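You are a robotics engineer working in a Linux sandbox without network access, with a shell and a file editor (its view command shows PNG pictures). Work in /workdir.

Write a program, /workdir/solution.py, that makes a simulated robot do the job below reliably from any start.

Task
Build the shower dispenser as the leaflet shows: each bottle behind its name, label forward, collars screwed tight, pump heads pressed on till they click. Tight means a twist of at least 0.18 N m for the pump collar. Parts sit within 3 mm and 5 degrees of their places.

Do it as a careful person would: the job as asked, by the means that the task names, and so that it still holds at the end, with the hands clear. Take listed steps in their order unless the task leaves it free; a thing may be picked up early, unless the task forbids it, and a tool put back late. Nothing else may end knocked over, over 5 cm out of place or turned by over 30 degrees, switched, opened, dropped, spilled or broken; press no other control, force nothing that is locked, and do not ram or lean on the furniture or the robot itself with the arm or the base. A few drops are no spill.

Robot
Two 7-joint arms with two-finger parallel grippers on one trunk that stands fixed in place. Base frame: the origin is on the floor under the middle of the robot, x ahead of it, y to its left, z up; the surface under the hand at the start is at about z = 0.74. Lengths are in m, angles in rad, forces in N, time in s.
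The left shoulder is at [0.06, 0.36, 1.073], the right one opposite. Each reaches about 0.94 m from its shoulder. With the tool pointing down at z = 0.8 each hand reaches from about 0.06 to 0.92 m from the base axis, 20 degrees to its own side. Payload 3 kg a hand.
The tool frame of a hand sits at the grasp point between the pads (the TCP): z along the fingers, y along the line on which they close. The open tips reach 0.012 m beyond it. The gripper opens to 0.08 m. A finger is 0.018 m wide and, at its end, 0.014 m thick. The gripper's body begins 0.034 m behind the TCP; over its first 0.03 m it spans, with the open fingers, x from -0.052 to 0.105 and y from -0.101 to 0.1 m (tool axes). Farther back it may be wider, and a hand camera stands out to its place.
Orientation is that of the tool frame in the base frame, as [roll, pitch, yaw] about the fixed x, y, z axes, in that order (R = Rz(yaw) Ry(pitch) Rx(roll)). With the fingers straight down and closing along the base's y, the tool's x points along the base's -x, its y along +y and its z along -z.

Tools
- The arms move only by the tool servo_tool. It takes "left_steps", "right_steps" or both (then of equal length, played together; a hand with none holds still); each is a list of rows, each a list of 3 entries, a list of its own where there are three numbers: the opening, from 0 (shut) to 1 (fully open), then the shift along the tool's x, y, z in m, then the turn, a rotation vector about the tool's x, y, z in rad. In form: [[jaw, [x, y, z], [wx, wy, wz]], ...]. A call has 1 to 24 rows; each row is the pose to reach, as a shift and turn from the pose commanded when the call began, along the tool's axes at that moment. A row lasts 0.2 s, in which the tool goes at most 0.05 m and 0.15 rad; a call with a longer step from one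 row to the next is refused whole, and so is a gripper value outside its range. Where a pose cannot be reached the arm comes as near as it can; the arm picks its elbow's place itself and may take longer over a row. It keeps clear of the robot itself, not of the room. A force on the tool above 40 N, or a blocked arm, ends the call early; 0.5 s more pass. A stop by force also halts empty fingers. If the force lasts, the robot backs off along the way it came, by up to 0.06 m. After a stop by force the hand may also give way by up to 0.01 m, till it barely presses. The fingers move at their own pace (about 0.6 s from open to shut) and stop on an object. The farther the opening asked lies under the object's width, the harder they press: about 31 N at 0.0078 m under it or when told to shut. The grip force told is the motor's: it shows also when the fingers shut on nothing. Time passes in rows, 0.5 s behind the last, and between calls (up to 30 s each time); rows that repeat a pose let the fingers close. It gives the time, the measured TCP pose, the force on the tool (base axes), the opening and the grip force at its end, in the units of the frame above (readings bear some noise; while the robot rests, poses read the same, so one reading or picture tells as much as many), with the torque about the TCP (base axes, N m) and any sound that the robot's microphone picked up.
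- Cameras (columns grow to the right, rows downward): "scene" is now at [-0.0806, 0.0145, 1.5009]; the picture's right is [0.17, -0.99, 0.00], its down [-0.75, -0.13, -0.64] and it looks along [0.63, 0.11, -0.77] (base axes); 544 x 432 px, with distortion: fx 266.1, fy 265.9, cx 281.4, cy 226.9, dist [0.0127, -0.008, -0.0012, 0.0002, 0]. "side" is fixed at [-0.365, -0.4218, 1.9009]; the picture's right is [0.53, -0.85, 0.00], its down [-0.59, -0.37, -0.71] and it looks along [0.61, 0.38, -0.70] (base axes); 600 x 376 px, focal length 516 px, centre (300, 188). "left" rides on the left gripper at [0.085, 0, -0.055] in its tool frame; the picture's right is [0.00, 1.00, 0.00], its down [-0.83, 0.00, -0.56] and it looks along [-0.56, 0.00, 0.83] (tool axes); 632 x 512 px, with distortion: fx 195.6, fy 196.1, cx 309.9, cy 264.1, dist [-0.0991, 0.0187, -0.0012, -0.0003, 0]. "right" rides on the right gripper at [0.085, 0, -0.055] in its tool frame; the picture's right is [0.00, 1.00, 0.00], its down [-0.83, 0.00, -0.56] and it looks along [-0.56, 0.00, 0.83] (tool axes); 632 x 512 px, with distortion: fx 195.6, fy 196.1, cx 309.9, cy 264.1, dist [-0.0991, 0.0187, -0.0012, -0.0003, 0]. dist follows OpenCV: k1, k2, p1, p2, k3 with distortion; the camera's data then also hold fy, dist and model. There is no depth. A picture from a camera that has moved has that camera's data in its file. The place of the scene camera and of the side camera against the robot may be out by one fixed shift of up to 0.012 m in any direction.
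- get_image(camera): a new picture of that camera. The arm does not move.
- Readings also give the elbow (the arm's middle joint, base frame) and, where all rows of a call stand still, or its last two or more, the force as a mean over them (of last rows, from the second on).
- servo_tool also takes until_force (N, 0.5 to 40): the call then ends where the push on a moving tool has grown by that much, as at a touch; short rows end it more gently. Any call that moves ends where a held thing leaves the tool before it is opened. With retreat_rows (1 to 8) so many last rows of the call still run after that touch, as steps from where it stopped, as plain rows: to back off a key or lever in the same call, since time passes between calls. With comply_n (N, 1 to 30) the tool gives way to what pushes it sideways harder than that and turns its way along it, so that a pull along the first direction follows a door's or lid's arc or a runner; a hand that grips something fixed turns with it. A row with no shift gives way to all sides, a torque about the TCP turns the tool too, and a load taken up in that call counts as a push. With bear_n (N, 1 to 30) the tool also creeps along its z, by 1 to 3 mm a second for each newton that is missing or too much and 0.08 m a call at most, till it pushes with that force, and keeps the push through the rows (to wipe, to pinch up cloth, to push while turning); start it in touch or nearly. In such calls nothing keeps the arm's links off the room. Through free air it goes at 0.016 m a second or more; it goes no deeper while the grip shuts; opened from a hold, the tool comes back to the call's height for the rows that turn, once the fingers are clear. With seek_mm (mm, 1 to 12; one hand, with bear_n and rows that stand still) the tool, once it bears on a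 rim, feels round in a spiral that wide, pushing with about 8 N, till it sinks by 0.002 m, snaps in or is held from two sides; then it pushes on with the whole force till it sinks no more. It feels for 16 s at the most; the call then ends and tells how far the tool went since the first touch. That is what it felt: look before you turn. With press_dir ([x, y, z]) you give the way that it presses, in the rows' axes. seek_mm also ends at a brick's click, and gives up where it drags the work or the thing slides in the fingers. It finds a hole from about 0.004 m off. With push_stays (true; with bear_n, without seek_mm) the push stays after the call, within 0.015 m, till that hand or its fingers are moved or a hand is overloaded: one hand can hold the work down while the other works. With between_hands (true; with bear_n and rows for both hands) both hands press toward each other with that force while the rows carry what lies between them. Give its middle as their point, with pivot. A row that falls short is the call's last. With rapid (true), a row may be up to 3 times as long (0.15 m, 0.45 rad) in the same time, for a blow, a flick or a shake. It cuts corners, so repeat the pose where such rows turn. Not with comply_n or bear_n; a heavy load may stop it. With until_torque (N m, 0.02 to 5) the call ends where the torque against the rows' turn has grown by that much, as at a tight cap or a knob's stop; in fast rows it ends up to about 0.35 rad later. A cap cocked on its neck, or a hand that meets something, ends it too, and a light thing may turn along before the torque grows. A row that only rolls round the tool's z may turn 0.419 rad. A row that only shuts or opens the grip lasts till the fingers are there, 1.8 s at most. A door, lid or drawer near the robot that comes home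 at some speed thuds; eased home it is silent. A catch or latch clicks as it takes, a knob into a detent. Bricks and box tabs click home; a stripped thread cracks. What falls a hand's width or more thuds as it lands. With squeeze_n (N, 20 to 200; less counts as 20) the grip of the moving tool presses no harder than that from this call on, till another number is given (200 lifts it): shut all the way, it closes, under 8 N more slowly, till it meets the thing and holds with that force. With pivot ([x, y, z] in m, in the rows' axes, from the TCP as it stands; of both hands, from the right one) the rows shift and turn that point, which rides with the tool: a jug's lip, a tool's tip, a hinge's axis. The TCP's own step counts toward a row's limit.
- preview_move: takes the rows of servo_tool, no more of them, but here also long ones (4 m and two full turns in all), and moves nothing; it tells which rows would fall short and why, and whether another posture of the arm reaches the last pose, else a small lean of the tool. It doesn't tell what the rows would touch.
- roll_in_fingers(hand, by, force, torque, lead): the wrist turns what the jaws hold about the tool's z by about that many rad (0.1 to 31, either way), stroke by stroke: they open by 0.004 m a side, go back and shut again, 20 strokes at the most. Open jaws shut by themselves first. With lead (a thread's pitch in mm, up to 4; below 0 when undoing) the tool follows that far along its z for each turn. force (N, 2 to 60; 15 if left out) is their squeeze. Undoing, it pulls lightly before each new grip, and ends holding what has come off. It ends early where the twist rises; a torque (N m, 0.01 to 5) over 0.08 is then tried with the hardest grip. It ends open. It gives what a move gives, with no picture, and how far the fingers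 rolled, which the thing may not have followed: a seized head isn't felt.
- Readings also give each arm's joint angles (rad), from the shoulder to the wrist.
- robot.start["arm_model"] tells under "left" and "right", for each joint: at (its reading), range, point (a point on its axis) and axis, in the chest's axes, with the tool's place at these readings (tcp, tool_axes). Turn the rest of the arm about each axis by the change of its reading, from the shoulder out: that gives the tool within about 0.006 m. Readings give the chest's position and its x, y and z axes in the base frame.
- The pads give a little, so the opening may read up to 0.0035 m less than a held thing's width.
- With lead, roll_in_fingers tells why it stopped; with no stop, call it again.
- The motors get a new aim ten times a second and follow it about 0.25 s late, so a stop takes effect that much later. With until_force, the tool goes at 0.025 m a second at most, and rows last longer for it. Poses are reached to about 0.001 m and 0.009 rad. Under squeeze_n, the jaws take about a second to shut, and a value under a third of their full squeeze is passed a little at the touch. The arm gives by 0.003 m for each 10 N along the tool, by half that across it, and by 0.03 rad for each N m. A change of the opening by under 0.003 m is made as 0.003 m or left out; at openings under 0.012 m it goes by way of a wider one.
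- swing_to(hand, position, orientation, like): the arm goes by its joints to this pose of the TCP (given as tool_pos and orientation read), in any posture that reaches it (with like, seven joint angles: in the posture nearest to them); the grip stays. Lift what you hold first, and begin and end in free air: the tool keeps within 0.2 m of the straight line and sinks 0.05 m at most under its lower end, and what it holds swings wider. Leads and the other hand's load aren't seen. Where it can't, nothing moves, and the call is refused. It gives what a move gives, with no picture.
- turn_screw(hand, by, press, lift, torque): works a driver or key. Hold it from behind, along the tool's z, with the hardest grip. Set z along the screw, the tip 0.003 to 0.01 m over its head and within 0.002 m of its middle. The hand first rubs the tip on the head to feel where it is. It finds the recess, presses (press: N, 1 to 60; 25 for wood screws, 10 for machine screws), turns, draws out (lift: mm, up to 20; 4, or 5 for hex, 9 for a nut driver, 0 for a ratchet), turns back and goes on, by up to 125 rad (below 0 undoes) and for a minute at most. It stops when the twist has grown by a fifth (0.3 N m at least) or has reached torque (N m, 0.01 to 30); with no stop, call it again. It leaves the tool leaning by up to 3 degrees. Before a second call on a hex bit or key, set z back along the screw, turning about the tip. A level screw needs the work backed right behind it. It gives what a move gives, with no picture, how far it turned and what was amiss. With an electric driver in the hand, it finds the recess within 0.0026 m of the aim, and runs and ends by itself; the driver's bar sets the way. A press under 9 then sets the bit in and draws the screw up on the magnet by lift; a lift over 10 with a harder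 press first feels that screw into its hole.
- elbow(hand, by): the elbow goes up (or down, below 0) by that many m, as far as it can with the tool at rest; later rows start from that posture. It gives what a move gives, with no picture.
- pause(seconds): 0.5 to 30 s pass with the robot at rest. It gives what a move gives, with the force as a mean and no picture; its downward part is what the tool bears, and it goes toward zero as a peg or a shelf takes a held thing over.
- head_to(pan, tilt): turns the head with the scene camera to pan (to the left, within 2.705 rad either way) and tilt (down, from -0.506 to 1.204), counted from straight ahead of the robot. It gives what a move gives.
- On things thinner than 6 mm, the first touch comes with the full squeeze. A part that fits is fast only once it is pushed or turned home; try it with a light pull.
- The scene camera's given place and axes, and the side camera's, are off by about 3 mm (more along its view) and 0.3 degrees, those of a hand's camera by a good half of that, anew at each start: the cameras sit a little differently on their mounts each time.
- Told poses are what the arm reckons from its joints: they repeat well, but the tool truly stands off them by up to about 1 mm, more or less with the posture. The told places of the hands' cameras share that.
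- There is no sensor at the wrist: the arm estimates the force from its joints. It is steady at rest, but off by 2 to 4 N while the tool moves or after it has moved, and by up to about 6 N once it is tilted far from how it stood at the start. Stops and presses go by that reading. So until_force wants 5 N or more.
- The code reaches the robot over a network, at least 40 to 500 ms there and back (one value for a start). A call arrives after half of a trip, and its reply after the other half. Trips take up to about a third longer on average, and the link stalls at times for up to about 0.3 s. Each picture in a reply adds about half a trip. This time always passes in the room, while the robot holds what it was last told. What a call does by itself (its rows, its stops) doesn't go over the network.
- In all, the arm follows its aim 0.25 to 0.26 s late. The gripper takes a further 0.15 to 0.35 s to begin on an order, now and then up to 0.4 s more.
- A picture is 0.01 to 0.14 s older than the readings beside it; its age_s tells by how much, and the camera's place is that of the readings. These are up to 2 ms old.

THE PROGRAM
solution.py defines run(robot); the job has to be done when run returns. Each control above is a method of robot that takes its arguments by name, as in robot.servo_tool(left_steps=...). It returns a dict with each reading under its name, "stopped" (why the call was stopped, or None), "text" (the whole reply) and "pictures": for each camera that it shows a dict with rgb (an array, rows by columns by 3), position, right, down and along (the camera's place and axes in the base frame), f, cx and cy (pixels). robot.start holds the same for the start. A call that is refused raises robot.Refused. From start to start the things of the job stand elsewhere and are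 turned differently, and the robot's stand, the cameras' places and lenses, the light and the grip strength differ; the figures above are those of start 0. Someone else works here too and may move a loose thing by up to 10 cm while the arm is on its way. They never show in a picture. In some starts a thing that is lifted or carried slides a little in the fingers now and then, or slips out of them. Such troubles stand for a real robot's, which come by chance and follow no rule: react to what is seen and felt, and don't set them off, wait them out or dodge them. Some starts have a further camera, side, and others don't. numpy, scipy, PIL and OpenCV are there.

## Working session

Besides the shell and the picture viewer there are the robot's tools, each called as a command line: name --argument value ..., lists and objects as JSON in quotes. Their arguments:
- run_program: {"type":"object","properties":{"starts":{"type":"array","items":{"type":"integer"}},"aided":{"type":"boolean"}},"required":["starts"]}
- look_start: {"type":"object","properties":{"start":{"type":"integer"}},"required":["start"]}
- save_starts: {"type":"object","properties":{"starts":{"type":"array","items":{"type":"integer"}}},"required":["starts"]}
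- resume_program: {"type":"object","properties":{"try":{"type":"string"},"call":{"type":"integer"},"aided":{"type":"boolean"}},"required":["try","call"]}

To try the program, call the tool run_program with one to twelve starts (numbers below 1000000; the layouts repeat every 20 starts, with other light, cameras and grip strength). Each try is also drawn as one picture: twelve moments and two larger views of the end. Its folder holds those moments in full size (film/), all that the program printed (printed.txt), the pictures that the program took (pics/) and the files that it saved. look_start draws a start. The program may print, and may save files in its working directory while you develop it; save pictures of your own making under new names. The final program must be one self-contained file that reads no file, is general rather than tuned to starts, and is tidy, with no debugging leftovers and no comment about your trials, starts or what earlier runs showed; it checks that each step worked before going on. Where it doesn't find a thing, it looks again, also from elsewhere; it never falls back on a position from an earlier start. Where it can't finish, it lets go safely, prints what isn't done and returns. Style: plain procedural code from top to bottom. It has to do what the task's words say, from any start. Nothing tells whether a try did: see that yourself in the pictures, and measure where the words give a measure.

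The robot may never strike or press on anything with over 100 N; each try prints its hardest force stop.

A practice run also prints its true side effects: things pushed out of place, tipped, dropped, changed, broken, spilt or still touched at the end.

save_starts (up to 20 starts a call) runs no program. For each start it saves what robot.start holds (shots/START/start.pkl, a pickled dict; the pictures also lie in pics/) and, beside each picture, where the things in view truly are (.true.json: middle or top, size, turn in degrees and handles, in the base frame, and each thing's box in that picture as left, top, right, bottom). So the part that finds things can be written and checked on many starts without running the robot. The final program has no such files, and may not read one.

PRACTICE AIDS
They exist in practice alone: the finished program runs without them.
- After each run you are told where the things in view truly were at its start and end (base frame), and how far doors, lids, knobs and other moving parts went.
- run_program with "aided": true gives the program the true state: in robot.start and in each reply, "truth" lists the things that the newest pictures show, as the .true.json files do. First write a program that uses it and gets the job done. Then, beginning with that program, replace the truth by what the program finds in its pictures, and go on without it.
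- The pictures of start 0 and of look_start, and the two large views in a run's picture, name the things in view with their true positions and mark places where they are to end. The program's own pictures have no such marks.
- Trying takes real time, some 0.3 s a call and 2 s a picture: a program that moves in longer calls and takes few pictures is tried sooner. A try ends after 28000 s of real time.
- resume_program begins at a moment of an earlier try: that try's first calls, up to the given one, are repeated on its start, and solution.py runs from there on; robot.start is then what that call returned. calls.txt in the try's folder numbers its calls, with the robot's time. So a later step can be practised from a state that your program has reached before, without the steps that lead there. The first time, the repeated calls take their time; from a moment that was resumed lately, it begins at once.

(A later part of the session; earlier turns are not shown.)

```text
truly, at the end (base frame, m): locking bar middle [0.57, 0.0, 0.764], turned -90.0 degrees; square shampoo bottle middle [0.665, 0.237, 0.81], turned -69.0 degrees; dispenser pump middle [0.77, -0.18, 0.808], turned -90.0 degrees; square conditioner bottle middle [0.77, 0.18, 0.81], turned -90.0 degrees; square shower gel bottle middle [0.77, 0.29, 0.81], turned -90.0 degrees; pump collar middle [0.68, -0.175, 0.759], turned -90.0 degrees; pump head middle [0.586, -0.175, 0.761], turned -90.0 degrees; pump collar middle [0.68, -0.241, 0.759], turned -90.0 degrees; pump head middle [0.586, -0.241, 0.761], turned -90.0 degrees; pump collar middle [0.68, -0.307, 0.759], turned -90.0 degrees; pump head middle [0.586, -0.307, 0.761], turned -90.0 degrees; grey work board middle [0.68, 0.0, 0.786], turned -90.0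 degrees; dispenser caddy middle [0.71, 0.0, 0.817], turned -90.0 degrees; letter box door of flat 8 middle [0.542, -0.596, 1.007], turned to 0.0 degrees (shut 0.0, open 88.0); letter flap of flat 8 middle [0.542, -0.596, 1.04], turned to -0.0 degrees (shut 0.0, open 80.0); letter box lock of flat 8 middle [0.442, -0.61, 0.99], turned to 0.0 degrees (shut 0.0, open 90.0)
truly, parts that move: letter flap of flat 8 turns from 0 (shut) to 80 (open) degrees: -0 at the start, -0 to -0 on the way, -0 at the end; letter box door of flat 8 turns from 0 (shut) to 88 (open) degrees: 0 at the start, 0 to 0 on the way, 0 at the end; letter box door of flat 6 turns from 0 (shut) to 88 (open) degrees: 0 at the start, 0 to 0 on the way, 0 at the end; letter box lock of flat 8 turns from 0 (shut) to 90 (open) degrees: 0 at the start, 0 to 0 on the way, 0 at the end
c1 [0.6298, 0.0009, 0.9299] [3.14, -0.002, 3.141] [0.426, 0.536, 0.159, 1.691, -0.101, 0.927, 0.625] [0.2649, 0.253, 1.303]
c2 [0.7102, 0.0205, 0.9292] [-3.138, -0.002, 1.571] [0.201, 0.766, 0.387, 1.353, -0.3, 1.084, -0.937] [0.3221, 0.275, 1.248]
c3 [0.6805, 0.0511, 0.9299] [-3.14, -0.005, 0.523] [-0.005, 0.672, 0.578, 1.585, -0.421, 1.011, -1.918] [0.3111, 0.3161, 1.2769]
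b2 [0.7107, 0.241, 0.9596] [-3.138, 0.002, 1.573] [-0.157, 0.485, 0.387, 1.728, -0.211, 0.974, -1.26] [0.277, 0.3629, 1.317]
b1 [0.6805, 0.2402, 0.9601] [-3.14, 0.002, -3.136] [0.049, 0.37, 0.154, 1.869, -0.068, 0.906, 0.239] [0.25, 0.3379, 1.3378]
square shampoo bottle [0.6653, 0.2375, 0.9] [-3.14, -0.002, 2.719] [0.002, 0.433, 0.208, 1.953, -0.122, 0.771, -0.143] [0.2661, 0.3431, 1.3258]
square conditioner bottle [0.7702, 0.1819, 0.8996] [-3.138, -0.002, 2.358] [0.061, 0.775, 0.25, 1.381, -0.202, 1.014, -0.435] [0.337, 0.323, 1.243]
square shower gel bottle [0.7704, 0.2897, 0.8998] [-3.138, -0.004, 2.358] [-0.084, 0.71, 0.23, 1.491, -0.182, 0.967, -0.586] [0.3281, 0.3631, 1.26]
c1 [0.6299, 0.0008, 0.9305] [-3.14, 0.0, 3.141] [0.379, 0.543, 0.215, 1.686, -0.14, 0.93, 0.649] [0.269, -0.2579, 1.3021]
c2 [0.6804, -0.0298, 0.93] [-3.14, 0.004, -1.567] [0.127, 0.668, 0.452, 1.539, -0.323, 1.007, -0.904] [0.3068, -0.292, 1.275]
c3 [0.6699, -0.0503, 0.9303] [3.141, 0.002, -0.518] [-0.051, 0.661, 0.634, 1.627, -0.445, 1.004, -1.899] [0.309, -0.324, 1.281]
p [0.7697, -0.2399, 0.9007] [3.142, 0.004, -1.571] [-0.119, 0.75, 0.372, 1.454, -0.297, 0.991, -1.246] [0.333, -0.362, 1.251]
s1 [0.6703, -0.2401, 0.9199] [3.142, 0.004, 3.138] [0.07, 0.401, 0.131, 1.936, -0.073, 0.805, 0.246] [0.2571, -0.3349, 1.3319]
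s2 [0.6808, -0.2398, 0.8108] [-3.14, 0.004, -3.142] [0.061, 0.632, 0.133, 1.888, -0.136, 0.627, 0.279] [0.312, -0.333, 1.2791]
s3 [0.5948, -0.2399, 0.7996] [-3.14, 0.005, -3.142] [0.077, 0.48, 0.131, 2.217, -0.145, 0.449, 0.325] [0.277, -0.332, 1.316]

start 4: the program ran to its end; ended at 39 s after 32 calls; force stops 0; side effects: none; picture: runs/011_start4/film.png
truly, at the start (base frame, m): locking bar middle [0.62, 0.0, 0.764], turned -90.0 degrees; square shampoo bottle middle [0.706, 0.239, 0.81], turned 178.0 degrees; dispenser pump middle [0.82, -0.18, 0.808], turned -90.0 degrees; square conditioner bottle middle [0.82, 0.18, 0.81], turned -90.0 degrees; dispenser pump middle [0.82, -0.24, 0.808], turned -90.0 degrees; square shower gel bottle middle [0.82, 0.29, 0.81], turned -90.0 degrees; dispenser pump middle [0.82, -0.3, 0.808], turned -90.0 degrees; pump collar middle [0.73, -0.175, 0.759], turned -90.0 degrees; pump head middle [0.641, -0.155, 0.761], turned -90.0 degrees; pump collar middle [0.73, -0.241, 0.759], turned -90.0 degrees; pump head middle [0.636, -0.241, 0.761], turned -90.0 degrees; pump collar middle [0.73, -0.307, 0.759], turned -90.0 degrees; pump head middle [0.636, -0.307, 0.761], turned -90.0 degrees; letter box lock of flat 8 middle [0.492, -0.61, 0.99], turned to 0.0 degrees (shut 0.0, open 90.0); letter flap of flat 8 middle [0.592, -0.596, 1.04], turned to -0.0 degrees (shut 0.0, open 80.0); letter box door of flat 8 middle [0.592, -0.596, 1.007], turned to 0.0 degrees (shut 0.0, open 88.0)
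truly, at the end (base frame, m): locking bar middle [0.62, 0.0, 0.764], turned -90.0 degrees; square shampoo bottle middle [0.706, 0.239, 0.81], turned 178.0 degrees; dispenser pump middle [0.82, -0.18, 0.808], turned -90.0 degrees; square conditioner bottle middle [0.82, 0.18, 0.81], turned -90.0 degrees; square shower gel bottle middle [0.82, 0.29, 0.81], turned -90.0 degrees; pump collar middle [0.73, -0.175, 0.759], turned -90.0 degrees; pump head middle [0.641, -0.155, 0.761], turned -90.0 degrees; pump collar middle [0.73, -0.241, 0.759], turned -90.0 degrees; pump head middle [0.636, -0.241, 0.761], turned -90.0 degrees; pump collar middle [0.73, -0.307, 0.759], turned -90.0 degrees; pump head middle [0.636, -0.307, 0.761], turned -90.0 degrees; grey work board middle [0.73, 0.0, 0.786], turned -90.0 degrees; dispenser caddy middle [0.76, 0.0, 0.817], turned -90.0 degrees; letter box door of flat 8 middle [0.592, -0.596, 1.007], turned to 0.0 degrees (shut 0.0, open 88.0); shower dispenser leaflet middle [1.065, -0.094, 0.873], turned -89.0 degrees
truly, parts that move: letter box lock of flat 8 turns from 0 (shut) to 90 (open) degrees: 0 at the start, 0 to 0 on the way, 0 at the end; letter flap of flat 8 turns from 0 (shut) to 80 (open) degrees: -0 at the start, -0 to -0 on the way, -0 at the end; letter box door of flat 8 turns from 0 (shut) to 88 (open) degrees: 0 at the start, 0 to 0 on the way, 0 at the end; letter box door of flat 6 turns from 0 (shut) to 88 (open) degrees: 0 at the start, 0 to 0 on the way, 0 at the end; letter box door of flat 5 turns from 0 (shut) to 88 (open) degrees: 0 at the start, 0 to 0 on the way, 0 at the end
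c1 [0.6795, 0.0001, 0.9295] [3.14, -0.002, 3.142] [0.428, 0.67, 0.126, 1.463, -0.093, 1.018, 0.576] [0.293, 0.2418, 1.2698]
c2 [0.7603, 0.0202, 0.9295] [-3.136, 0.0, 1.569] [0.258, 0.963, 0.349, 0.99, -0.3, 1.239, -1.007] [0.346, 0.2549, 1.1899]
c3 [0.73, 0.0494, 0.929] [-3.138, -0.004, 0.518] [0.068, 0.819, 0.527, 1.316, -0.426, 1.119, -1.981] [0.336, 0.3, 1.2368]
b2 [0.7603, 0.2396, 0.9599] [3.141, 0.003, 1.574] [-0.096, 0.635, 0.34, 1.478, -0.225, 1.066, -1.276] [0.312, 0.3569, 1.2811]
b1 [0.7302, 0.2394, 0.9601] [-3.14, 0.0, -3.139] [0.105, 0.513, 0.087, 1.639, -0.049, 0.993, 0.208] [0.285, 0.3287, 1.3081]
square shampoo bottle [0.7059, 0.2388, 0.8995] [3.14, 0.002, -2.391] [0.22, 0.527, -0.038, 1.785, 0.023, 0.831, 0.922] [0.285, 0.3129, 1.3049]
square conditioner bottle [0.8208, 0.1798, 0.8994] [-3.138, -0.002, 2.351] [0.112, 0.993, 0.216, 0.986, -0.195, 1.183, -0.483] [0.3652, 0.308, 1.178]
square shower gel bottle [0.8205, 0.2895, 0.9001] [-3.138, 0.0, 2.356] [-0.04, 0.897, 0.206, 1.157, -0.176, 1.107, -0.618] [0.3581, 0.3551, 1.2069]
c1 [0.6796, -0.0005, 0.9296] [-3.138, -0.002, 3.14] [0.394, 0.672, 0.171, 1.464, -0.127, 1.019, 0.597] [0.295, -0.247, 1.27]
c2 [0.7298, -0.0301, 0.9297] [-3.141, 0.002, -1.567] [0.176, 0.817, 0.41, 1.269, -0.326, 1.119, -0.962] [0.332, -0.2782, 1.2339]
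c3 [0.7197, -0.0502, 0.9293] [3.14, -0.002, -0.522] [0.023, 0.798, 0.578, 1.377, -0.457, 1.101, -1.951] [0.3328, -0.3091, 1.2439]
p [0.8197, -0.2406, 0.9] [3.14, 0.0, -1.571] [-0.049, 0.941, 0.337, 1.108, -0.298, 1.141, -1.288] [0.3619, -0.348, 1.196]
s1 [0.72, -0.2397, 0.9197] [-3.141, 0.002, -3.141] [0.07, 0.538, 0.126, 1.716, -0.084, 0.894, 0.232] [0.2911, -0.3329, 1.3029]
s2 [0.7306, -0.2404, 0.811] [-3.141, 0.002, -3.141] [0.086, 0.75, 0.103, 1.663, -0.105, 0.731, 0.239] [0.3339, -0.3281, 1.2478]
s3 [0.6449, -0.24, 0.7997] [3.142, 0.005, -3.141] [0.096, 0.576, 0.103, 2.03, -0.112, 0.536, 0.278] [0.299, -0.3291, 1.2929]

start 5: the program ran to its end; ended at 40 s after 32 calls; force stops 0; side effects: none; picture: runs/011_start5/film.png
truly, at the start (base frame, m): locking bar middle [0.47, 0.05, 0.764], turned -90.0 degrees; square shampoo bottle middle [0.57, 0.3, 0.81], turned -90.0 degrees; dispenser pump middle [0.67, -0.13, 0.808], turned -90.0 degrees; square conditioner bottle middle [0.658, 0.238, 0.81], turned 87.0 degrees; dispenser pump middle [0.67, -0.19, 0.808], turned -90.0 degrees; square shower gel bottle middle [0.665, 0.316, 0.81], turned 37.0 degrees; dispenser pump middle [0.67, -0.25, 0.808], turned -90.0 degrees; pump collar middle [0.581, -0.107, 0.759], turned -55.0 degrees; pump head middle [0.486, -0.125, 0.761], turned -90.0 degrees; pump collar middle [0.58, -0.191, 0.759], turned -90.0 degrees; pump head middle [0.486, -0.191, 0.761], turned -90.0 degrees; pump collar middle [0.595, -0.246, 0.759], turned -169.0 degrees; pump head middle [0.486, -0.257, 0.761], turned -90.0 degrees; letter box door of flat 8 middle [0.442, -0.546, 1.007], turned to 0.0 degrees (shut 0.0, open 88.0); letter flap of flat 8 middle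 [0.442, -0.546, 1.04], turned to -0.0 degrees (shut 0.0, open 80.0); letter box door of flat 6 middle [0.442, -0.546, 1.132], turned to 0.0 degrees (shut 0.0, open 88.0)
truly, at the end (base frame, m): locking bar middle [0.47, 0.05, 0.764], turned -90.0 degrees; square shampoo bottle middle [0.57, 0.3, 0.81], turned -90.0 degrees; dispenser pump middle [0.67, -0.13, 0.808], turned -90.0 degrees; square conditioner bottle middle [0.658, 0.238, 0.81], turned 87.0 degrees; dispenser pump middle [0.67, -0.19, 0.808], turned -90.0 degrees; square shower gel bottle middle [0.665, 0.316, 0.81], turned 37.0 degrees; dispenser pump middle [0.67, -0.25, 0.808], turned -90.0 degrees; pump collar middle [0.581, -0.107, 0.759], turned -55.0 degrees; pump head middle [0.486, -0.125, 0.761], turned -90.0 degrees; pump collar middle [0.58, -0.191, 0.759], turned -90.0 degrees; pump head middle [0.486, -0.191, 0.761], turned -90.0 degrees; pump collar middle [0.595, -0.246, 0.759], turned -169.0 degrees; pump head middle [0.486, -0.257, 0.761], turned -90.0 degrees; grey work board middle [0.58, 0.05, 0.786], turned -90.0 degrees; dispenser caddy middle [0.61, 0.05, 0.817], turned -90.0 degrees; letter box door of flat 8 middle [0.442, -0.546, 1.007], turned to 0.0 degrees (shut 0.0, open 88.0)
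truly, parts that move: letter box door of flat 8 turns from 0 (shut) to 88 (open) degrees: 0 at the start, 0 to 0 on the way, 0 at the end; letter flap of flat 8 turns from 0 (shut) to 80 (open) degrees: -0 at the start, -0 to -0 on the way, -0 at the end; letter box door of flat 6 turns from 0 (shut) to 88 (open) degrees: 0 at the start, 0 to 0 on the way, 0 at the end
c1 [0.5296, 0.0506, 0.9297] [3.14, 0.002, -3.141] [0.374, 0.236, 0.211, 2.162, -0.075, 0.75, 0.635] [0.195, 0.2878, 1.361]
c2 [0.6102, 0.0702, 0.9303] [-3.14, -0.002, 1.569] [0.133, 0.412, 0.379, 1.922, -0.199, 0.846, -0.958] [0.251, 0.3039, 1.332]
c3 [0.5801, 0.1004, 0.9303] [3.138, -0.002, 0.518] [-0.075, 0.325, 0.555, 2.089, -0.237, 0.785, -1.998] [0.23, 0.3289, 1.3499]
b2 [0.6096, 0.2898, 0.9603] [3.141, -0.002, 1.573] [-0.211, 0.168, 0.344, 2.173, -0.079, 0.812, -1.386] [0.192, 0.3601, 1.3722]
b1 [0.5804, 0.2904, 0.9603] [3.134, 0.0, 3.14] [-0.103, 0.084, 0.237, 2.278, -0.037, 0.784, 0.159] [0.168, 0.352, 1.381]
square shampoo bottle [0.57, 0.3004, 0.9] [-3.138, -0.001, 2.351] [-0.157, 0.176, 0.269, 2.347, -0.077, 0.63, -0.62] [0.1961, 0.3591, 1.3701]
square conditioner bottle [0.6576, 0.2381, 0.8997] [-3.141, 0.002, 2.302] [-0.059, 0.417, 0.272, 1.988, -0.159, 0.756, -0.532] [0.2619, 0.3499, 1.3299]
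square shower gel bottle [0.6651, 0.3162, 0.9004] [3.14, 0.0, 1.428] [-0.298, 0.422, 0.386, 2.0, -0.225, 0.757, -1.492] [0.259, 0.389, 1.3299]
c1 [0.5301, 0.0507, 0.9301] [-3.138, -0.002, -3.141] [0.393, 0.415, 0.349, 1.909, -0.187, 0.852, 0.84] [0.2318, -0.258, 1.3311]
c2 [0.5798, 0.0202, 0.9295] [-3.14, -0.004, -1.569] [0.127, 0.517, 0.564, 1.82, -0.346, 0.906, -0.724] [0.269, -0.289, 1.3131]
c3 [0.5697, -0.0, 0.9302] [-3.14, -0.002, -0.522] [-0.07, 0.515, 0.75, 1.902, -0.447, 0.895, -1.717] [0.2711, -0.3179, 1.318]
p [0.67, -0.1897, 0.9003] [-3.138, 0.0, -1.572] [-0.188, 0.518, 0.499, 1.883, -0.332, 0.817, -1.084] [0.2831, -0.363, 1.3109]
s1 [0.5706, -0.19, 0.9197] [-3.14, 0.002, 3.14] [0.003, 0.197, 0.319, 2.257, -0.099, 0.698, 0.394] [0.199, -0.3341, 1.3679]
s2 [0.5799, -0.1899, 0.8097] [-3.14, 0.0, -3.14] [0.059, 0.464, 0.237, 2.217, -0.232, 0.483, 0.478] [0.2719, -0.328, 1.32]
s3 [0.4956, -0.1901, 0.7999] [-3.14, 0.005, -3.14] [0.099, 0.34, 0.232, 2.489, -0.251, 0.326, 0.555] [0.238, -0.323, 1.344]

start 9: the program ran to its end; ended at 38 s after 32 calls; force stops 0; side effects: none; picture: runs/011_start9/film.png
truly, at the start (base frame, m): locking bar middle [0.42, -0.05, 0.764], turned -90.0 degrees; square shampoo bottle middle [0.52, 0.2, 0.81], turned -90.0 degrees; dispenser pump middle [0.62, -0.23, 0.808], turned -90.0 degrees; square conditioner bottle middle [0.62, 0.13, 0.81], turned -90.0 degrees; dispenser pump middle [0.62, -0.29, 0.808], turned -90.0 degrees; square shower gel bottle middle [0.606, 0.257, 0.81], turned -123.0 degrees; dispenser pump middle [0.62, -0.35, 0.808], turned -90.0 degrees; pump collar middle [0.53, -0.225, 0.759], turned -90.0 degrees; pump head middle [0.462, -0.229, 0.761], turned 6.0 degrees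; pump collar middle [0.521, -0.306, 0.759], turned 14.0 degrees; pump head middle [0.461, -0.282, 0.761], turned 176.0 degrees; pump collar middle [0.53, -0.357, 0.759], turned -90.0 degrees; pump head middle [0.436, -0.357, 0.761], turned -90.0 degrees; letter box door of flat 8 middle [0.392, -0.646, 1.007], turned to 0.0 degrees (shut 0.0, open 88.0); letter flap of flat 8 middle [0.392, -0.646, 1.04], turned to -0.0 degrees (shut 0.0, open 80.0); letter box door of flat 6 middle [0.392, -0.646, 1.132], turned to 0.0 degrees (shut 0.0, open 88.0)
truly, at the end (base frame, m): locking bar middle [0.42, -0.05, 0.764], turned -90.0 degrees; square shampoo bottle middle [0.52, 0.2, 0.81], turned -90.0 degrees; dispenser pump middle [0.62, -0.23, 0.808], turned -90.0 degrees; square conditioner bottle middle [0.62, 0.13, 0.81], turned -90.0 degrees; dispenser pump middle [0.62, -0.29, 0.808], turned -90.0 degrees; square shower gel bottle middle [0.606, 0.257, 0.81], turned -123.0 degrees; pump collar middle [0.53, -0.225, 0.759], turned -90.0 degrees; pump head middle [0.462, -0.229, 0.761], turned 6.0 degrees; pump collar middle [0.521, -0.306, 0.759], turned 14.0 degrees; pump head middle [0.461, -0.282, 0.761], turned 176.0 degrees; pump collar middle [0.53, -0.357, 0.759], turned -90.0 degrees; pump head middle [0.436, -0.357, 0.761], turned -90.0 degrees; grey work board middle [0.53, -0.05, 0.786], turned -90.0 degrees; dispenser caddy middle [0.56, -0.05, 0.817], turned -90.0 degrees; letter box door of flat 8 middle [0.392, -0.646, 1.007], turned to 0.0 degrees (shut 0.0, open 88.0); letter flap of flat 8 middle [0.392, -0.646, 1.04], turned to -0.0 degrees (shut 0.0, open 80.0)
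truly, parts that move: letter box door of flat 8 turns from 0 (shut) to 88 (open) degrees: 0 at the start, 0 to 0 on the way, 0 at the end; letter flap of flat 8 turns from 0 (shut) to 80 (open) degrees: -0 at the start, -0 to -0 on the way, -0 at the end; letter box door of flat 6 turns from 0 (shut) to 88 (open) degrees: 0 at the start, 0 to 0 on the way, 0 at the end; letter box door of flat 7 turns from 0 (shut) to 88 (open) degrees: 0 at the start, 0 to 0 on the way, 0 at the end
c1 [0.4798, -0.0506, 0.9305] [3.14, 0.0, -3.141] [0.567, 0.3, 0.215, 2.065, -0.091, 0.785, 0.836] [0.1939, 0.2538, 1.3509]
c2 [0.5598, -0.03, 0.9302] [-3.138, 0.0, 1.569] [0.293, 0.45, 0.403, 1.869, -0.222, 0.869, -0.768] [0.248, 0.27, 1.3251]
c3 [0.5303, -0.0001, 0.9306] [3.142, -0.002, 0.518] [0.086, 0.365, 0.592, 2.042, -0.279, 0.813, -1.78] [0.2321, 0.2992, 1.3439]
b2 [0.5597, 0.1905, 0.9598] [3.138, 0.005, 1.573] [-0.08, 0.094, 0.41, 2.272, -0.049, 0.778, -1.208] [0.1679, 0.3359, 1.3799]
b1 [0.5302, 0.1897, 0.9603] [-3.14, 0.005, 3.14] [-0.012, 0.012, 0.36, 2.368, -0.005, 0.756, 0.351] [0.1421, 0.3322, 1.3879]
square shampoo bottle [0.5201, 0.2004, 0.9001] [-3.14, 0.0, 2.351] [-0.037, 0.113, 0.365, 2.438, -0.07, 0.599, -0.407] [0.1729, 0.3352, 1.378]
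square conditioner bottle [0.6199, 0.1298, 0.9005] [-3.14, -0.004, 2.354] [0.066, 0.414, 0.337, 2.0, -0.194, 0.763, -0.267] [0.2561, 0.3192, 1.331]
square shower gel bottle [0.6059, 0.2566, 0.9] [3.138, 0.004, 1.778] [-0.206, 0.29, 0.393, 2.201, -0.173, 0.675, -1.058] [0.2259, 0.363, 1.3541]
c1 [0.4801, -0.0495, 0.9303] [-3.138, -0.002, 3.14] [0.087, 0.152, 0.55, 2.302, -0.124, 0.716, 0.726] [0.173, -0.3068, 1.3751]
c2 [0.5306, -0.0799, 0.9303] [3.138, -0.003, -1.571] [-0.108, 0.244, 0.653, 2.208, -0.218, 0.754, -0.881] [0.204, -0.3251, 1.3637]
c3 [0.5201, -0.0999, 0.9301] [-3.14, -0.002, -0.522] [-0.326, 0.218, 0.843, 2.281, -0.246, 0.728, -1.93] [0.1951, -0.341, 1.3699]
p [0.6204, -0.2903, 0.9004] [-3.142, 0.001, -1.572] [-0.382, 0.332, 0.508, 2.161, -0.244, 0.703, -1.278] [0.234, -0.3861, 1.3482]
s1 [0.5204, -0.2899, 0.9195] [-3.14, 0.001, 3.14] [-0.25, 0.007, 0.401, 2.506, -0.009, 0.628, 0.161] [0.1439, -0.3479, 1.388]
s2 [0.5296, -0.2897, 0.8101] [-3.138, 0.0, -3.138] [-0.225, 0.337, 0.328, 2.463, -0.302, 0.377, 0.365] [0.2389, -0.374, 1.3461]
s3 [0.4444, -0.2901, 0.7999] [-3.14, 0.003, -3.14] [-0.206, 0.216, 0.312, 2.728, -0.326, 0.216, 0.415] [0.207, -0.3651, 1.3651]

start 10: the program ran to its end; ended at 50 s after 32 calls; force stops 0; side effects: none; picture: runs/011_start10/film.png
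truly, at the start (base frame, m): locking bar middle [0.52, 0.15, 0.764], turned -90.0 degrees; square shampoo bottle middle [0.62, 0.4, 0.81], turned -90.0 degrees; dispenser pump middle [0.72, -0.03, 0.808], turned -90.0 degrees; square conditioner bottle middle [0.731, 0.328, 0.81], turned 77.0 degrees; dispenser pump middle [0.72, -0.09, 0.808], turned -90.0 degrees; square shower gel bottle middle [0.72, 0.44, 0.81], turned -90.0 degrees; dispenser pump middle [0.72, -0.15, 0.808], turned -90.0 degrees; pump collar middle [0.63, -0.025, 0.759], turned -90.0 degrees; pump head middle [0.536, -0.025, 0.761], turned -90.0 degrees; pump collar middle [0.63, -0.091, 0.759], turned -90.0 degrees; pump head middle [0.565, -0.108, 0.761], turned 97.0 degrees; pump collar middle [0.641, -0.172, 0.759], turned -120.0 degrees; pump head middle [0.54, -0.167, 0.761], turned -94.0 degrees; letter box door of flat 8 middle [0.492, -0.446, 1.007], turned to 0.0 degrees (shut 0.0, open 88.0); letter box door of flat 6 middle [0.492, -0.446, 1.132], turned to 0.0 degrees (shut 0.0, open 88.0); letter box lock of flat 7 middle [0.662, -0.46, 0.99], turned to 0.0 degrees (shut 0.0, open 90.0)
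truly, at the end (base frame, m): locking bar middle [0.52, 0.15, 0.764], turned -90.0 degrees; square shampoo bottle middle [0.62, 0.4, 0.81], turned -90.0 degrees; dispenser pump middle [0.72, -0.03, 0.808], turned -90.0 degrees; square conditioner bottle middle [0.731, 0.328, 0.81], turned 77.0 degrees; dispenser pump middle [0.72, -0.09, 0.808], turned -90.0 degrees; square shower gel bottle middle [0.72, 0.44, 0.81], turned -90.0 degrees; dispenser pump middle [0.72, -0.15, 0.808], turned -90.0 degrees; pump collar middle [0.63, -0.025, 0.759], turned -90.0 degrees; pump head middle [0.536, -0.025, 0.761], turned -90.0 degrees; pump collar middle [0.63, -0.091, 0.759], turned -90.0 degrees; pump head middle [0.565, -0.108, 0.761], turned 97.0 degrees; pump collar middle [0.641, -0.172, 0.759], turned -120.0 degrees; pump head middle [0.54, -0.167, 0.761], turned -94.0 degrees; grey work board middle [0.63, 0.15, 0.786], turned -90.0 degrees; dispenser caddy middle [0.66, 0.15, 0.817], turned -90.0 degrees
truly, parts that move: letter box door of flat 8 turns from 0 (shut) to 88 (open) degrees: 0 at the start, 0 to 0 on the way, 0 at the end; letter box door of flat 6 turns from 0 (shut) to 88 (open) degrees: 0 at the start, 0 to 0 on the way, 0 at the end; letter box lock of flat 7 turns from 0 (shut) to 90 (open) degrees: 0 at the start, 0 to 0 on the way, 0 at the end
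c1 [0.5796, 0.15, 0.93] [3.14, -0.002, -3.14] [0.164, 0.232, 0.223, 2.168, -0.077, 0.752, 0.438] [0.2059, 0.317, 1.3622]
c2 [0.6593, 0.1704, 0.9297] [-3.138, -0.002, 1.571] [-0.054, 0.433, 0.389, 1.892, -0.213, 0.859, -1.126] [0.2631, 0.3392, 1.328]
c3 [0.63, 0.2, 0.9298] [-3.14, -0.003, 0.518] [-0.265, 0.36, 0.564, 2.044, -0.269, 0.808, -2.169] [0.2422, 0.3641, 1.3441]
b2 [0.6601, 0.3901, 0.9609] [3.141, 0.005, 1.574] [-0.37, 0.297, 0.335, 1.993, -0.119, 0.871, -1.539] [0.225, 0.395, 1.352]
b1 [0.6294, 0.3904, 0.9598] [-3.141, 0.004, -3.135] [-0.202, 0.201, 0.154, 2.117, -0.042, 0.822, -0.017] [0.2033, 0.3759, 1.366]
square shampoo bottle [0.6202, 0.4002, 0.9004] [3.141, 0.0, 2.354] [-0.291, 0.29, 0.22, 2.175, -0.099, 0.684, -0.789] [0.226, 0.3909, 1.3531]
square conditioner bottle [0.7313, 0.3292, 0.9009] [3.142, -0.004, 2.131] [-0.201, 0.588, 0.284, 1.707, -0.208, 0.88, -0.838] [0.3009, 0.385, 1.2919]
square shower gel bottle [0.7196, 0.4401, 0.9002] [3.142, -0.002, 2.354] [-0.312, 0.557, 0.215, 1.749, -0.152, 0.853, -0.815] [0.2889, 0.4151, 1.299]
c1 [0.5798, 0.1495, 0.9299] [-3.138, -0.002, 3.14] [0.618, 0.717, 0.211, 1.393, -0.161, 1.052, 0.86] [0.2689, -0.19, 1.2579]
c2 [0.6301, 0.1197, 0.93] [-3.14, -0.002, -1.566] [0.394, 0.82, 0.447, 1.276, -0.361, 1.122, -0.703] [0.3069, -0.2188, 1.2341]
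c3 [0.6194, 0.0995, 0.9301] [3.14, -0.002, -0.522] [0.236, 0.792, 0.621, 1.403, -0.485, 1.101, -1.684] [0.3139, -0.2499, 1.2469]
p [0.7201, -0.0897, 0.9005] [3.138, 0.004, -1.571] [0.077, 0.735, 0.398, 1.491, -0.312, 0.981, -1.014] [0.325, -0.308, 1.256]
s1 [0.6201, -0.0906, 0.9204] [-3.14, 0.005, 3.135] [0.293, 0.401, 0.166, 1.936, -0.094, 0.806, 0.518] [0.2459, -0.29, 1.332]
s2 [0.6291, -0.0895, 0.8107] [-3.14, 0.004, 3.14] [0.29, 0.63, 0.159, 1.895, -0.164, 0.625, 0.553] [0.2982, -0.2761, 1.2802]
s3 [0.5444, -0.0902, 0.8007] [-3.14, 0.007, 3.138] [0.335, 0.492, 0.159, 2.192, -0.178, 0.464, 0.639] [0.2639, -0.275, 1.3129]

start 18: the program ran to its end; ended at 46 s after 32 calls; force stops 0; side effects: none; picture: runs/011_start18/film.png
truly, at the start (base frame, m): locking bar middle [0.47, -0.05, 0.764], turned -90.0 degrees; square shampoo bottle middle [0.57, 0.2, 0.81], turned -90.0 degrees; dispenser pump middle [0.67, -0.23, 0.808], turned -90.0 degrees; square conditioner bottle middle [0.67, 0.13, 0.81], turned -90.0 degrees; dispenser pump middle [0.67, -0.29, 0.808], turned -90.0 degrees; square shower gel bottle middle [0.686, 0.236, 0.81], turned -179.0 degrees; dispenser pump middle [0.67, -0.35, 0.808], turned -90.0 degrees; pump collar middle [0.58, -0.225, 0.759], turned -90.0 degrees; pump head middle [0.486, -0.225, 0.761], turned -90.0 degrees; pump collar middle [0.58, -0.291, 0.759], turned -90.0 degrees; pump head middle [0.486, -0.291, 0.761], turned -90.0 degrees; pump collar middle [0.576, -0.376, 0.759], turned 164.0 degrees; pump head middle [0.506, -0.362, 0.761], turned 164.0 degrees; letter flap of flat 8 middle [0.442, -0.646, 1.04], turned to -0.0 degrees (shut 0.0, open 80.0); letter box door of flat 8 middle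 [0.442, -0.646, 1.007], turned to 0.0 degrees (shut 0.0, open 88.0); letter box door of flat 6 middle [0.442, -0.646, 1.132], turned to 0.0 degrees (shut 0.0, open 88.0)
truly, at the end (base frame, m): locking bar middle [0.47, -0.05, 0.764], turned -90.0 degrees; square shampoo bottle middle [0.57, 0.2, 0.81], turned -90.0 degrees; square conditioner bottle middle [0.67, 0.13, 0.81], turned -90.0 degrees; square shower gel bottle middle [0.686, 0.236, 0.81], turned -179.0 degrees; pump collar middle [0.58, -0.225, 0.759], turned -90.0 degrees; pump head middle [0.486, -0.225, 0.761], turned -90.0 degrees; pump collar middle [0.58, -0.291, 0.759], turned -90.0 degrees; pump head middle [0.486, -0.291, 0.761], turned -90.0 degrees; pump collar middle [0.576, -0.376, 0.759], turned 164.0 degrees; pump head middle [0.506, -0.362, 0.761], turned 164.0 degrees; grey work board middle [0.58, -0.05, 0.786], turned -90.0 degrees; dispenser caddy middle [0.61, -0.05, 0.817], turned -90.0 degrees; letter box door of flat 8 middle [0.442, -0.646, 1.007], turned to 0.0 degrees (shut 0.0, open 88.0); letter box lock of flat 7 middle [0.612, -0.66, 0.99], turned to 0.0 degrees (shut 0.0, open 90.0); letter flap of flat 8 middle [0.442, -0.646, 1.04], turned to -0.0 degrees (shut 0.0, open 80.0); letter box lock of flat 8 middle [0.342, -0.66, 0.99], turned to 0.0 degrees (shut 0.0, open 90.0)
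truly, parts that move: letter flap of flat 8 turns from 0 (shut) to 80 (open) degrees: -0 at the start, -0 to -0 on the way, -0 at the end; letter box door of flat 8 turns from 0 (shut) to 88 (open) degrees: 0 at the start, 0 to 0 on the way, 0 at the end; letter box door of flat 6 turns from 0 (shut) to 88 (open) degrees: 0 at the start, 0 to 0 on the way, 0 at the end; letter box door of flat 7 turns from 0 (shut) to 88 (open) degrees: 0 at the start, 0 to 0 on the way, 0 at the end; letter box lock of flat 7 turns from 0 (shut) to 90 (open) degrees: 0 at the start, 0 to 0 on the way, 0 at the end; letter box lock of flat 8 turns from 0 (shut) to 90 (open) degrees: 0 at the start, 0 to 0 on the way, 0 at the end
c1 [0.5305, -0.0497, 0.9305] [3.14, 0.0, 3.141] [0.592, 0.393, 0.134, 1.915, -0.07, 0.84, 0.763] [0.2171, 0.2411, 1.334]
c2 [0.6108, -0.03, 0.9302] [-3.138, -0.002, 1.572] [0.312, 0.562, 0.354, 1.681, -0.229, 0.942, -0.817] [0.274, 0.2611, 1.2991]
c3 [0.5794, 0.0002, 0.9299] [3.138, -0.002, 0.518] [0.099, 0.475, 0.553, 1.88, -0.318, 0.871, -1.813] [0.2609, 0.2962, 1.322]
b2 [0.6097, 0.1902, 0.9595] [3.138, 0.003, 1.571] [-0.056, 0.229, 0.365, 2.096, -0.106, 0.831, -1.197] [0.2082, 0.3391, 1.3631]
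b1 [0.5804, 0.1899, 0.9602] [-3.141, 0.005, -3.14] [0.091, 0.141, 0.229, 2.203, -0.045, 0.796, 0.351] [0.1819, 0.3298, 1.374]
square shampoo bottle [0.5703, 0.2001, 0.8995] [-3.14, -0.004, 2.356] [0.019, 0.232, 0.281, 2.271, -0.105, 0.656, -0.408] [0.209, 0.3342, 1.3621]
square conditioner bottle [0.6703, 0.1295, 0.8996] [-3.138, -0.007, 2.36] [0.126, 0.532, 0.262, 1.796, -0.176, 0.843, -0.309] [0.285, 0.31, 1.3051]
square shower gel bottle [0.6864, 0.2359, 0.8996] [-3.14, -0.003, 0.801] [-0.264, 0.536, 0.501, 1.859, -0.344, 0.831, -1.927] [0.2859, 0.3802, 1.3081]
c1 [0.5307, -0.0508, 0.9308] [-3.141, -0.002, -3.14] [0.248, 0.246, 0.339, 2.157, -0.115, 0.759, 0.66] [0.2011, -0.296, 1.361]
c2 [0.5802, -0.0805, 0.9295] [3.138, 0.0, -1.573] [0.014, 0.344, 0.497, 2.047, -0.225, 0.805, -0.923] [0.2339, -0.3182, 1.3461]
c3 [0.5696, -0.1, 0.9299] [3.141, 0.004, -0.517] [-0.173, 0.323, 0.661, 2.117, -0.274, 0.789, -1.965] [0.228, -0.3379, 1.352]
p [0.6694, -0.2898, 0.8996] [3.138, 0.001, -1.576] [-0.227, 0.44, 0.36, 1.967, -0.211, 0.775, -1.312] [0.2659, -0.378, 1.3263]
s1 [0.5691, -0.2898, 0.9195] [3.142, 0.002, -3.142] [-0.051, 0.131, 0.187, 2.342, -0.038, 0.668, 0.164] [0.182, -0.3509, 1.376]
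s2 [0.5792, -0.2901, 0.8105] [-3.142, 0.002, -3.138] [-0.019, 0.408, 0.138, 2.304, -0.129, 0.436, 0.222] [0.261, -0.352, 1.331]
s3 [0.4945, -0.2902, 0.8002] [3.141, 0.005, -3.138] [-0.002, 0.284, 0.134, 2.581, -0.14, 0.276, 0.257] [0.227, -0.349, 1.3529]
```

```bash
cd /workdir; ls runs runs/*start4/; cat runs/*start4/printed.txt runs/*start10/printed.txt
```

```text
runs:
002_start10
003_start0
004_start0
005_start0
006_start0
007_start0
008_start0
009_start0
010_start0
011_start1
011_start10
011_start18
011_start2
011_start3
011_start4
011_start5
011_start9

runs/011_start4/:
calls.txt
film
film.png
log.pkl
pics
printed.txt
solution.py
c1 [0.6795, 0.0001, 0.9295] [3.14, -0.002, 3.142] [0.428, 0.67, 0.126, 1.463, -0.093, 1.018, 0.576] [0.293, 0.2418, 1.2698]
c2 [0.7603, 0.0202, 0.9295] [-3.136, 0.0, 1.569] [0.258, 0.963, 0.349, 0.99, -0.3, 1.239, -1.007] [0.346, 0.2549, 1.1899]
c3 [0.73, 0.0494, 0.929] [-3.138, -0.004, 0.518] [0.068, 0.819, 0.527, 1.316, -0.426, 1.119, -1.981] [0.336, 0.3, 1.2368]
b2 [0.7603, 0.2396, 0.9599] [3.141, 0.003, 1.574] [-0.096, 0.635, 0.34, 1.478, -0.225, 1.066, -1.276] [0.312, 0.3569, 1.2811]
b1 [0.7302, 0.2394, 0.9601] [-3.14, 0.0, -3.139] [0.105, 0.513, 0.087, 1.639, -0.049, 0.993, 0.208] [0.285, 0.3287, 1.3081]
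square shampoo bottle [0.7059, 0.2388, 0.8995] [3.14, 0.002, -2.391] [0.22, 0.527, -0.038, 1.785, 0.023, 0.831, 0.922] [0.285, 0.3129, 1.3049]
square conditioner bottle [0.8208, 0.1798, 0.8994] [-3.138, -0.002, 2.351] [0.112, 0.993, 0.216, 0.986, -0.195, 1.183, -0.483] [0.3652, 0.308, 1.178]
square shower gel bottle [0.8205, 0.2895, 0.9001] [-3.138, 0.0, 2.356] [-0.04, 0.897, 0.206, 1.157, -0.176, 1.107, -0.618] [0.3581, 0.3551, 1.2069]
c1 [0.6796, -0.0005, 0.9296] [-3.138, -0.002, 3.14] [0.394, 0.672, 0.171, 1.464, -0.127, 1.019, 0.597] [0.295, -0.247, 1.27]
c2 [0.7298, -0.0301, 0.9297] [-3.141, 0.002, -1.567] [0.176, 0.817, 0.41, 1.269, -0.326, 1.119, -0.962] [0.332, -0.2782, 1.2339]
c3 [0.7197, -0.0502, 0.9293] [3.14, -0.002, -0.522] [0.023, 0.798, 0.578, 1.377, -0.457, 1.101, -1.951] [0.3328, -0.3091, 1.2439]
p [0.8197, -0.2406, 0.9] [3.14, 0.0, -1.571] [-0.049, 0.941, 0.337, 1.108, -0.298, 1.141, -1.288] [0.3619, -0.348, 1.196]
s1 [0.72, -0.2397, 0.9197] [-3.141, 0.002, -3.141] [0.07, 0.538, 0.126, 1.716, -0.084, 0.894, 0.232] [0.2911, -0.3329, 1.3029]
s2 [0.7306, -0.2404, 0.811] [-3.141, 0.002, -3.141] [0.086, 0.75, 0.103, 1.663, -0.105, 0.731, 0.239] [0.3339, -0.3281, 1.2478]
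s3 [0.6449, -0.24, 0.7997] [3.142, 0.005, -3.141] [0.096, 0.576, 0.103, 2.03, -0.112, 0.536, 0.278] [0.299, -0.3291, 1.2929]
c1 [0.5796, 0.15, 0.93] [3.14, -0.002, -3.14] [0.164, 0.232, 0.223, 2.168, -0.077, 0.752, 0.438] [0.2059, 0.317, 1.3622]
c2 [0.6593, 0.1704, 0.9297] [-3.138, -0.002, 1.571] [-0.054, 0.433, 0.389, 1.892, -0.213, 0.859, -1.126] [0.2631, 0.3392, 1.328]
c3 [0.63, 0.2, 0.9298] [-3.14, -0.003, 0.518] [-0.265, 0.36, 0.564, 2.044, -0.269, 0.808, -2.169] [0.2422, 0.3641, 1.3441]
b2 [0.6601, 0.3901, 0.9609] [3.141, 0.005, 1.574] [-0.37, 0.297, 0.335, 1.993, -0.119, 0.871, -1.539] [0.225, 0.395, 1.352]
b1 [0.6294, 0.3904, 0.9598] [-3.141, 0.004, -3.135] [-0.202, 0.201, 0.154, 2.117, -0.042, 0.822, -0.017] [0.2033, 0.3759, 1.366]
square shampoo bottle [0.6202, 0.4002, 0.9004] [3.141, 0.0, 2.354] [-0.291, 0.29, 0.22, 2.175, -0.099, 0.684, -0.789] [0.226, 0.3909, 1.3531]
square conditioner bottle [0.7313, 0.3292, 0.9009] [3.142, -0.004, 2.131] [-0.201, 0.588, 0.284, 1.707, -0.208, 0.88, -0.838] [0.3009, 0.385, 1.2919]
square shower gel bottle [0.7196, 0.4401, 0.9002] [3.142, -0.002, 2.354] [-0.312, 0.557, 0.215, 1.749, -0.152, 0.853, -0.815] [0.2889, 0.4151, 1.299]
c1 [0.5798, 0.1495, 0.9299] [-3.138, -0.002, 3.14] [0.618, 0.717, 0.211, 1.393, -0.161, 1.052, 0.86] [0.2689, -0.19, 1.2579]
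c2 [0.6301, 0.1197, 0.93] [-3.14, -0.002, -1.566] [0.394, 0.82, 0.447, 1.276, -0.361, 1.122, -0.703] [0.3069, -0.2188, 1.2341]
c3 [0.6194, 0.0995, 0.9301] [3.14, -0.002, -0.522] [0.236, 0.792, 0.621, 1.403, -0.485, 1.101, -1.684] [0.3139, -0.2499, 1.2469]
p [0.7201, -0.0897, 0.9005] [3.138, 0.004, -1.571] [0.077, 0.735, 0.398, 1.491, -0.312, 0.981, -1.014] [0.325, -0.308, 1.256]
s1 [0.6201, -0.0906, 0.9204] [-3.14, 0.005, 3.135] [0.293, 0.401, 0.166, 1.936, -0.094, 0.806, 0.518] [0.2459, -0.29, 1.332]
s2 [0.6291, -0.0895, 0.8107] [-3.14, 0.004, 3.14] [0.29, 0.63, 0.159, 1.895, -0.164, 0.625, 0.553] [0.2982, -0.2761, 1.2802]
s3 [0.5444, -0.0902, 0.8007] [-3.14, 0.007, 3.138] [0.335, 0.492, 0.159, 2.192, -0.178, 0.464, 0.639] [0.2639, -0.275, 1.3129]
```

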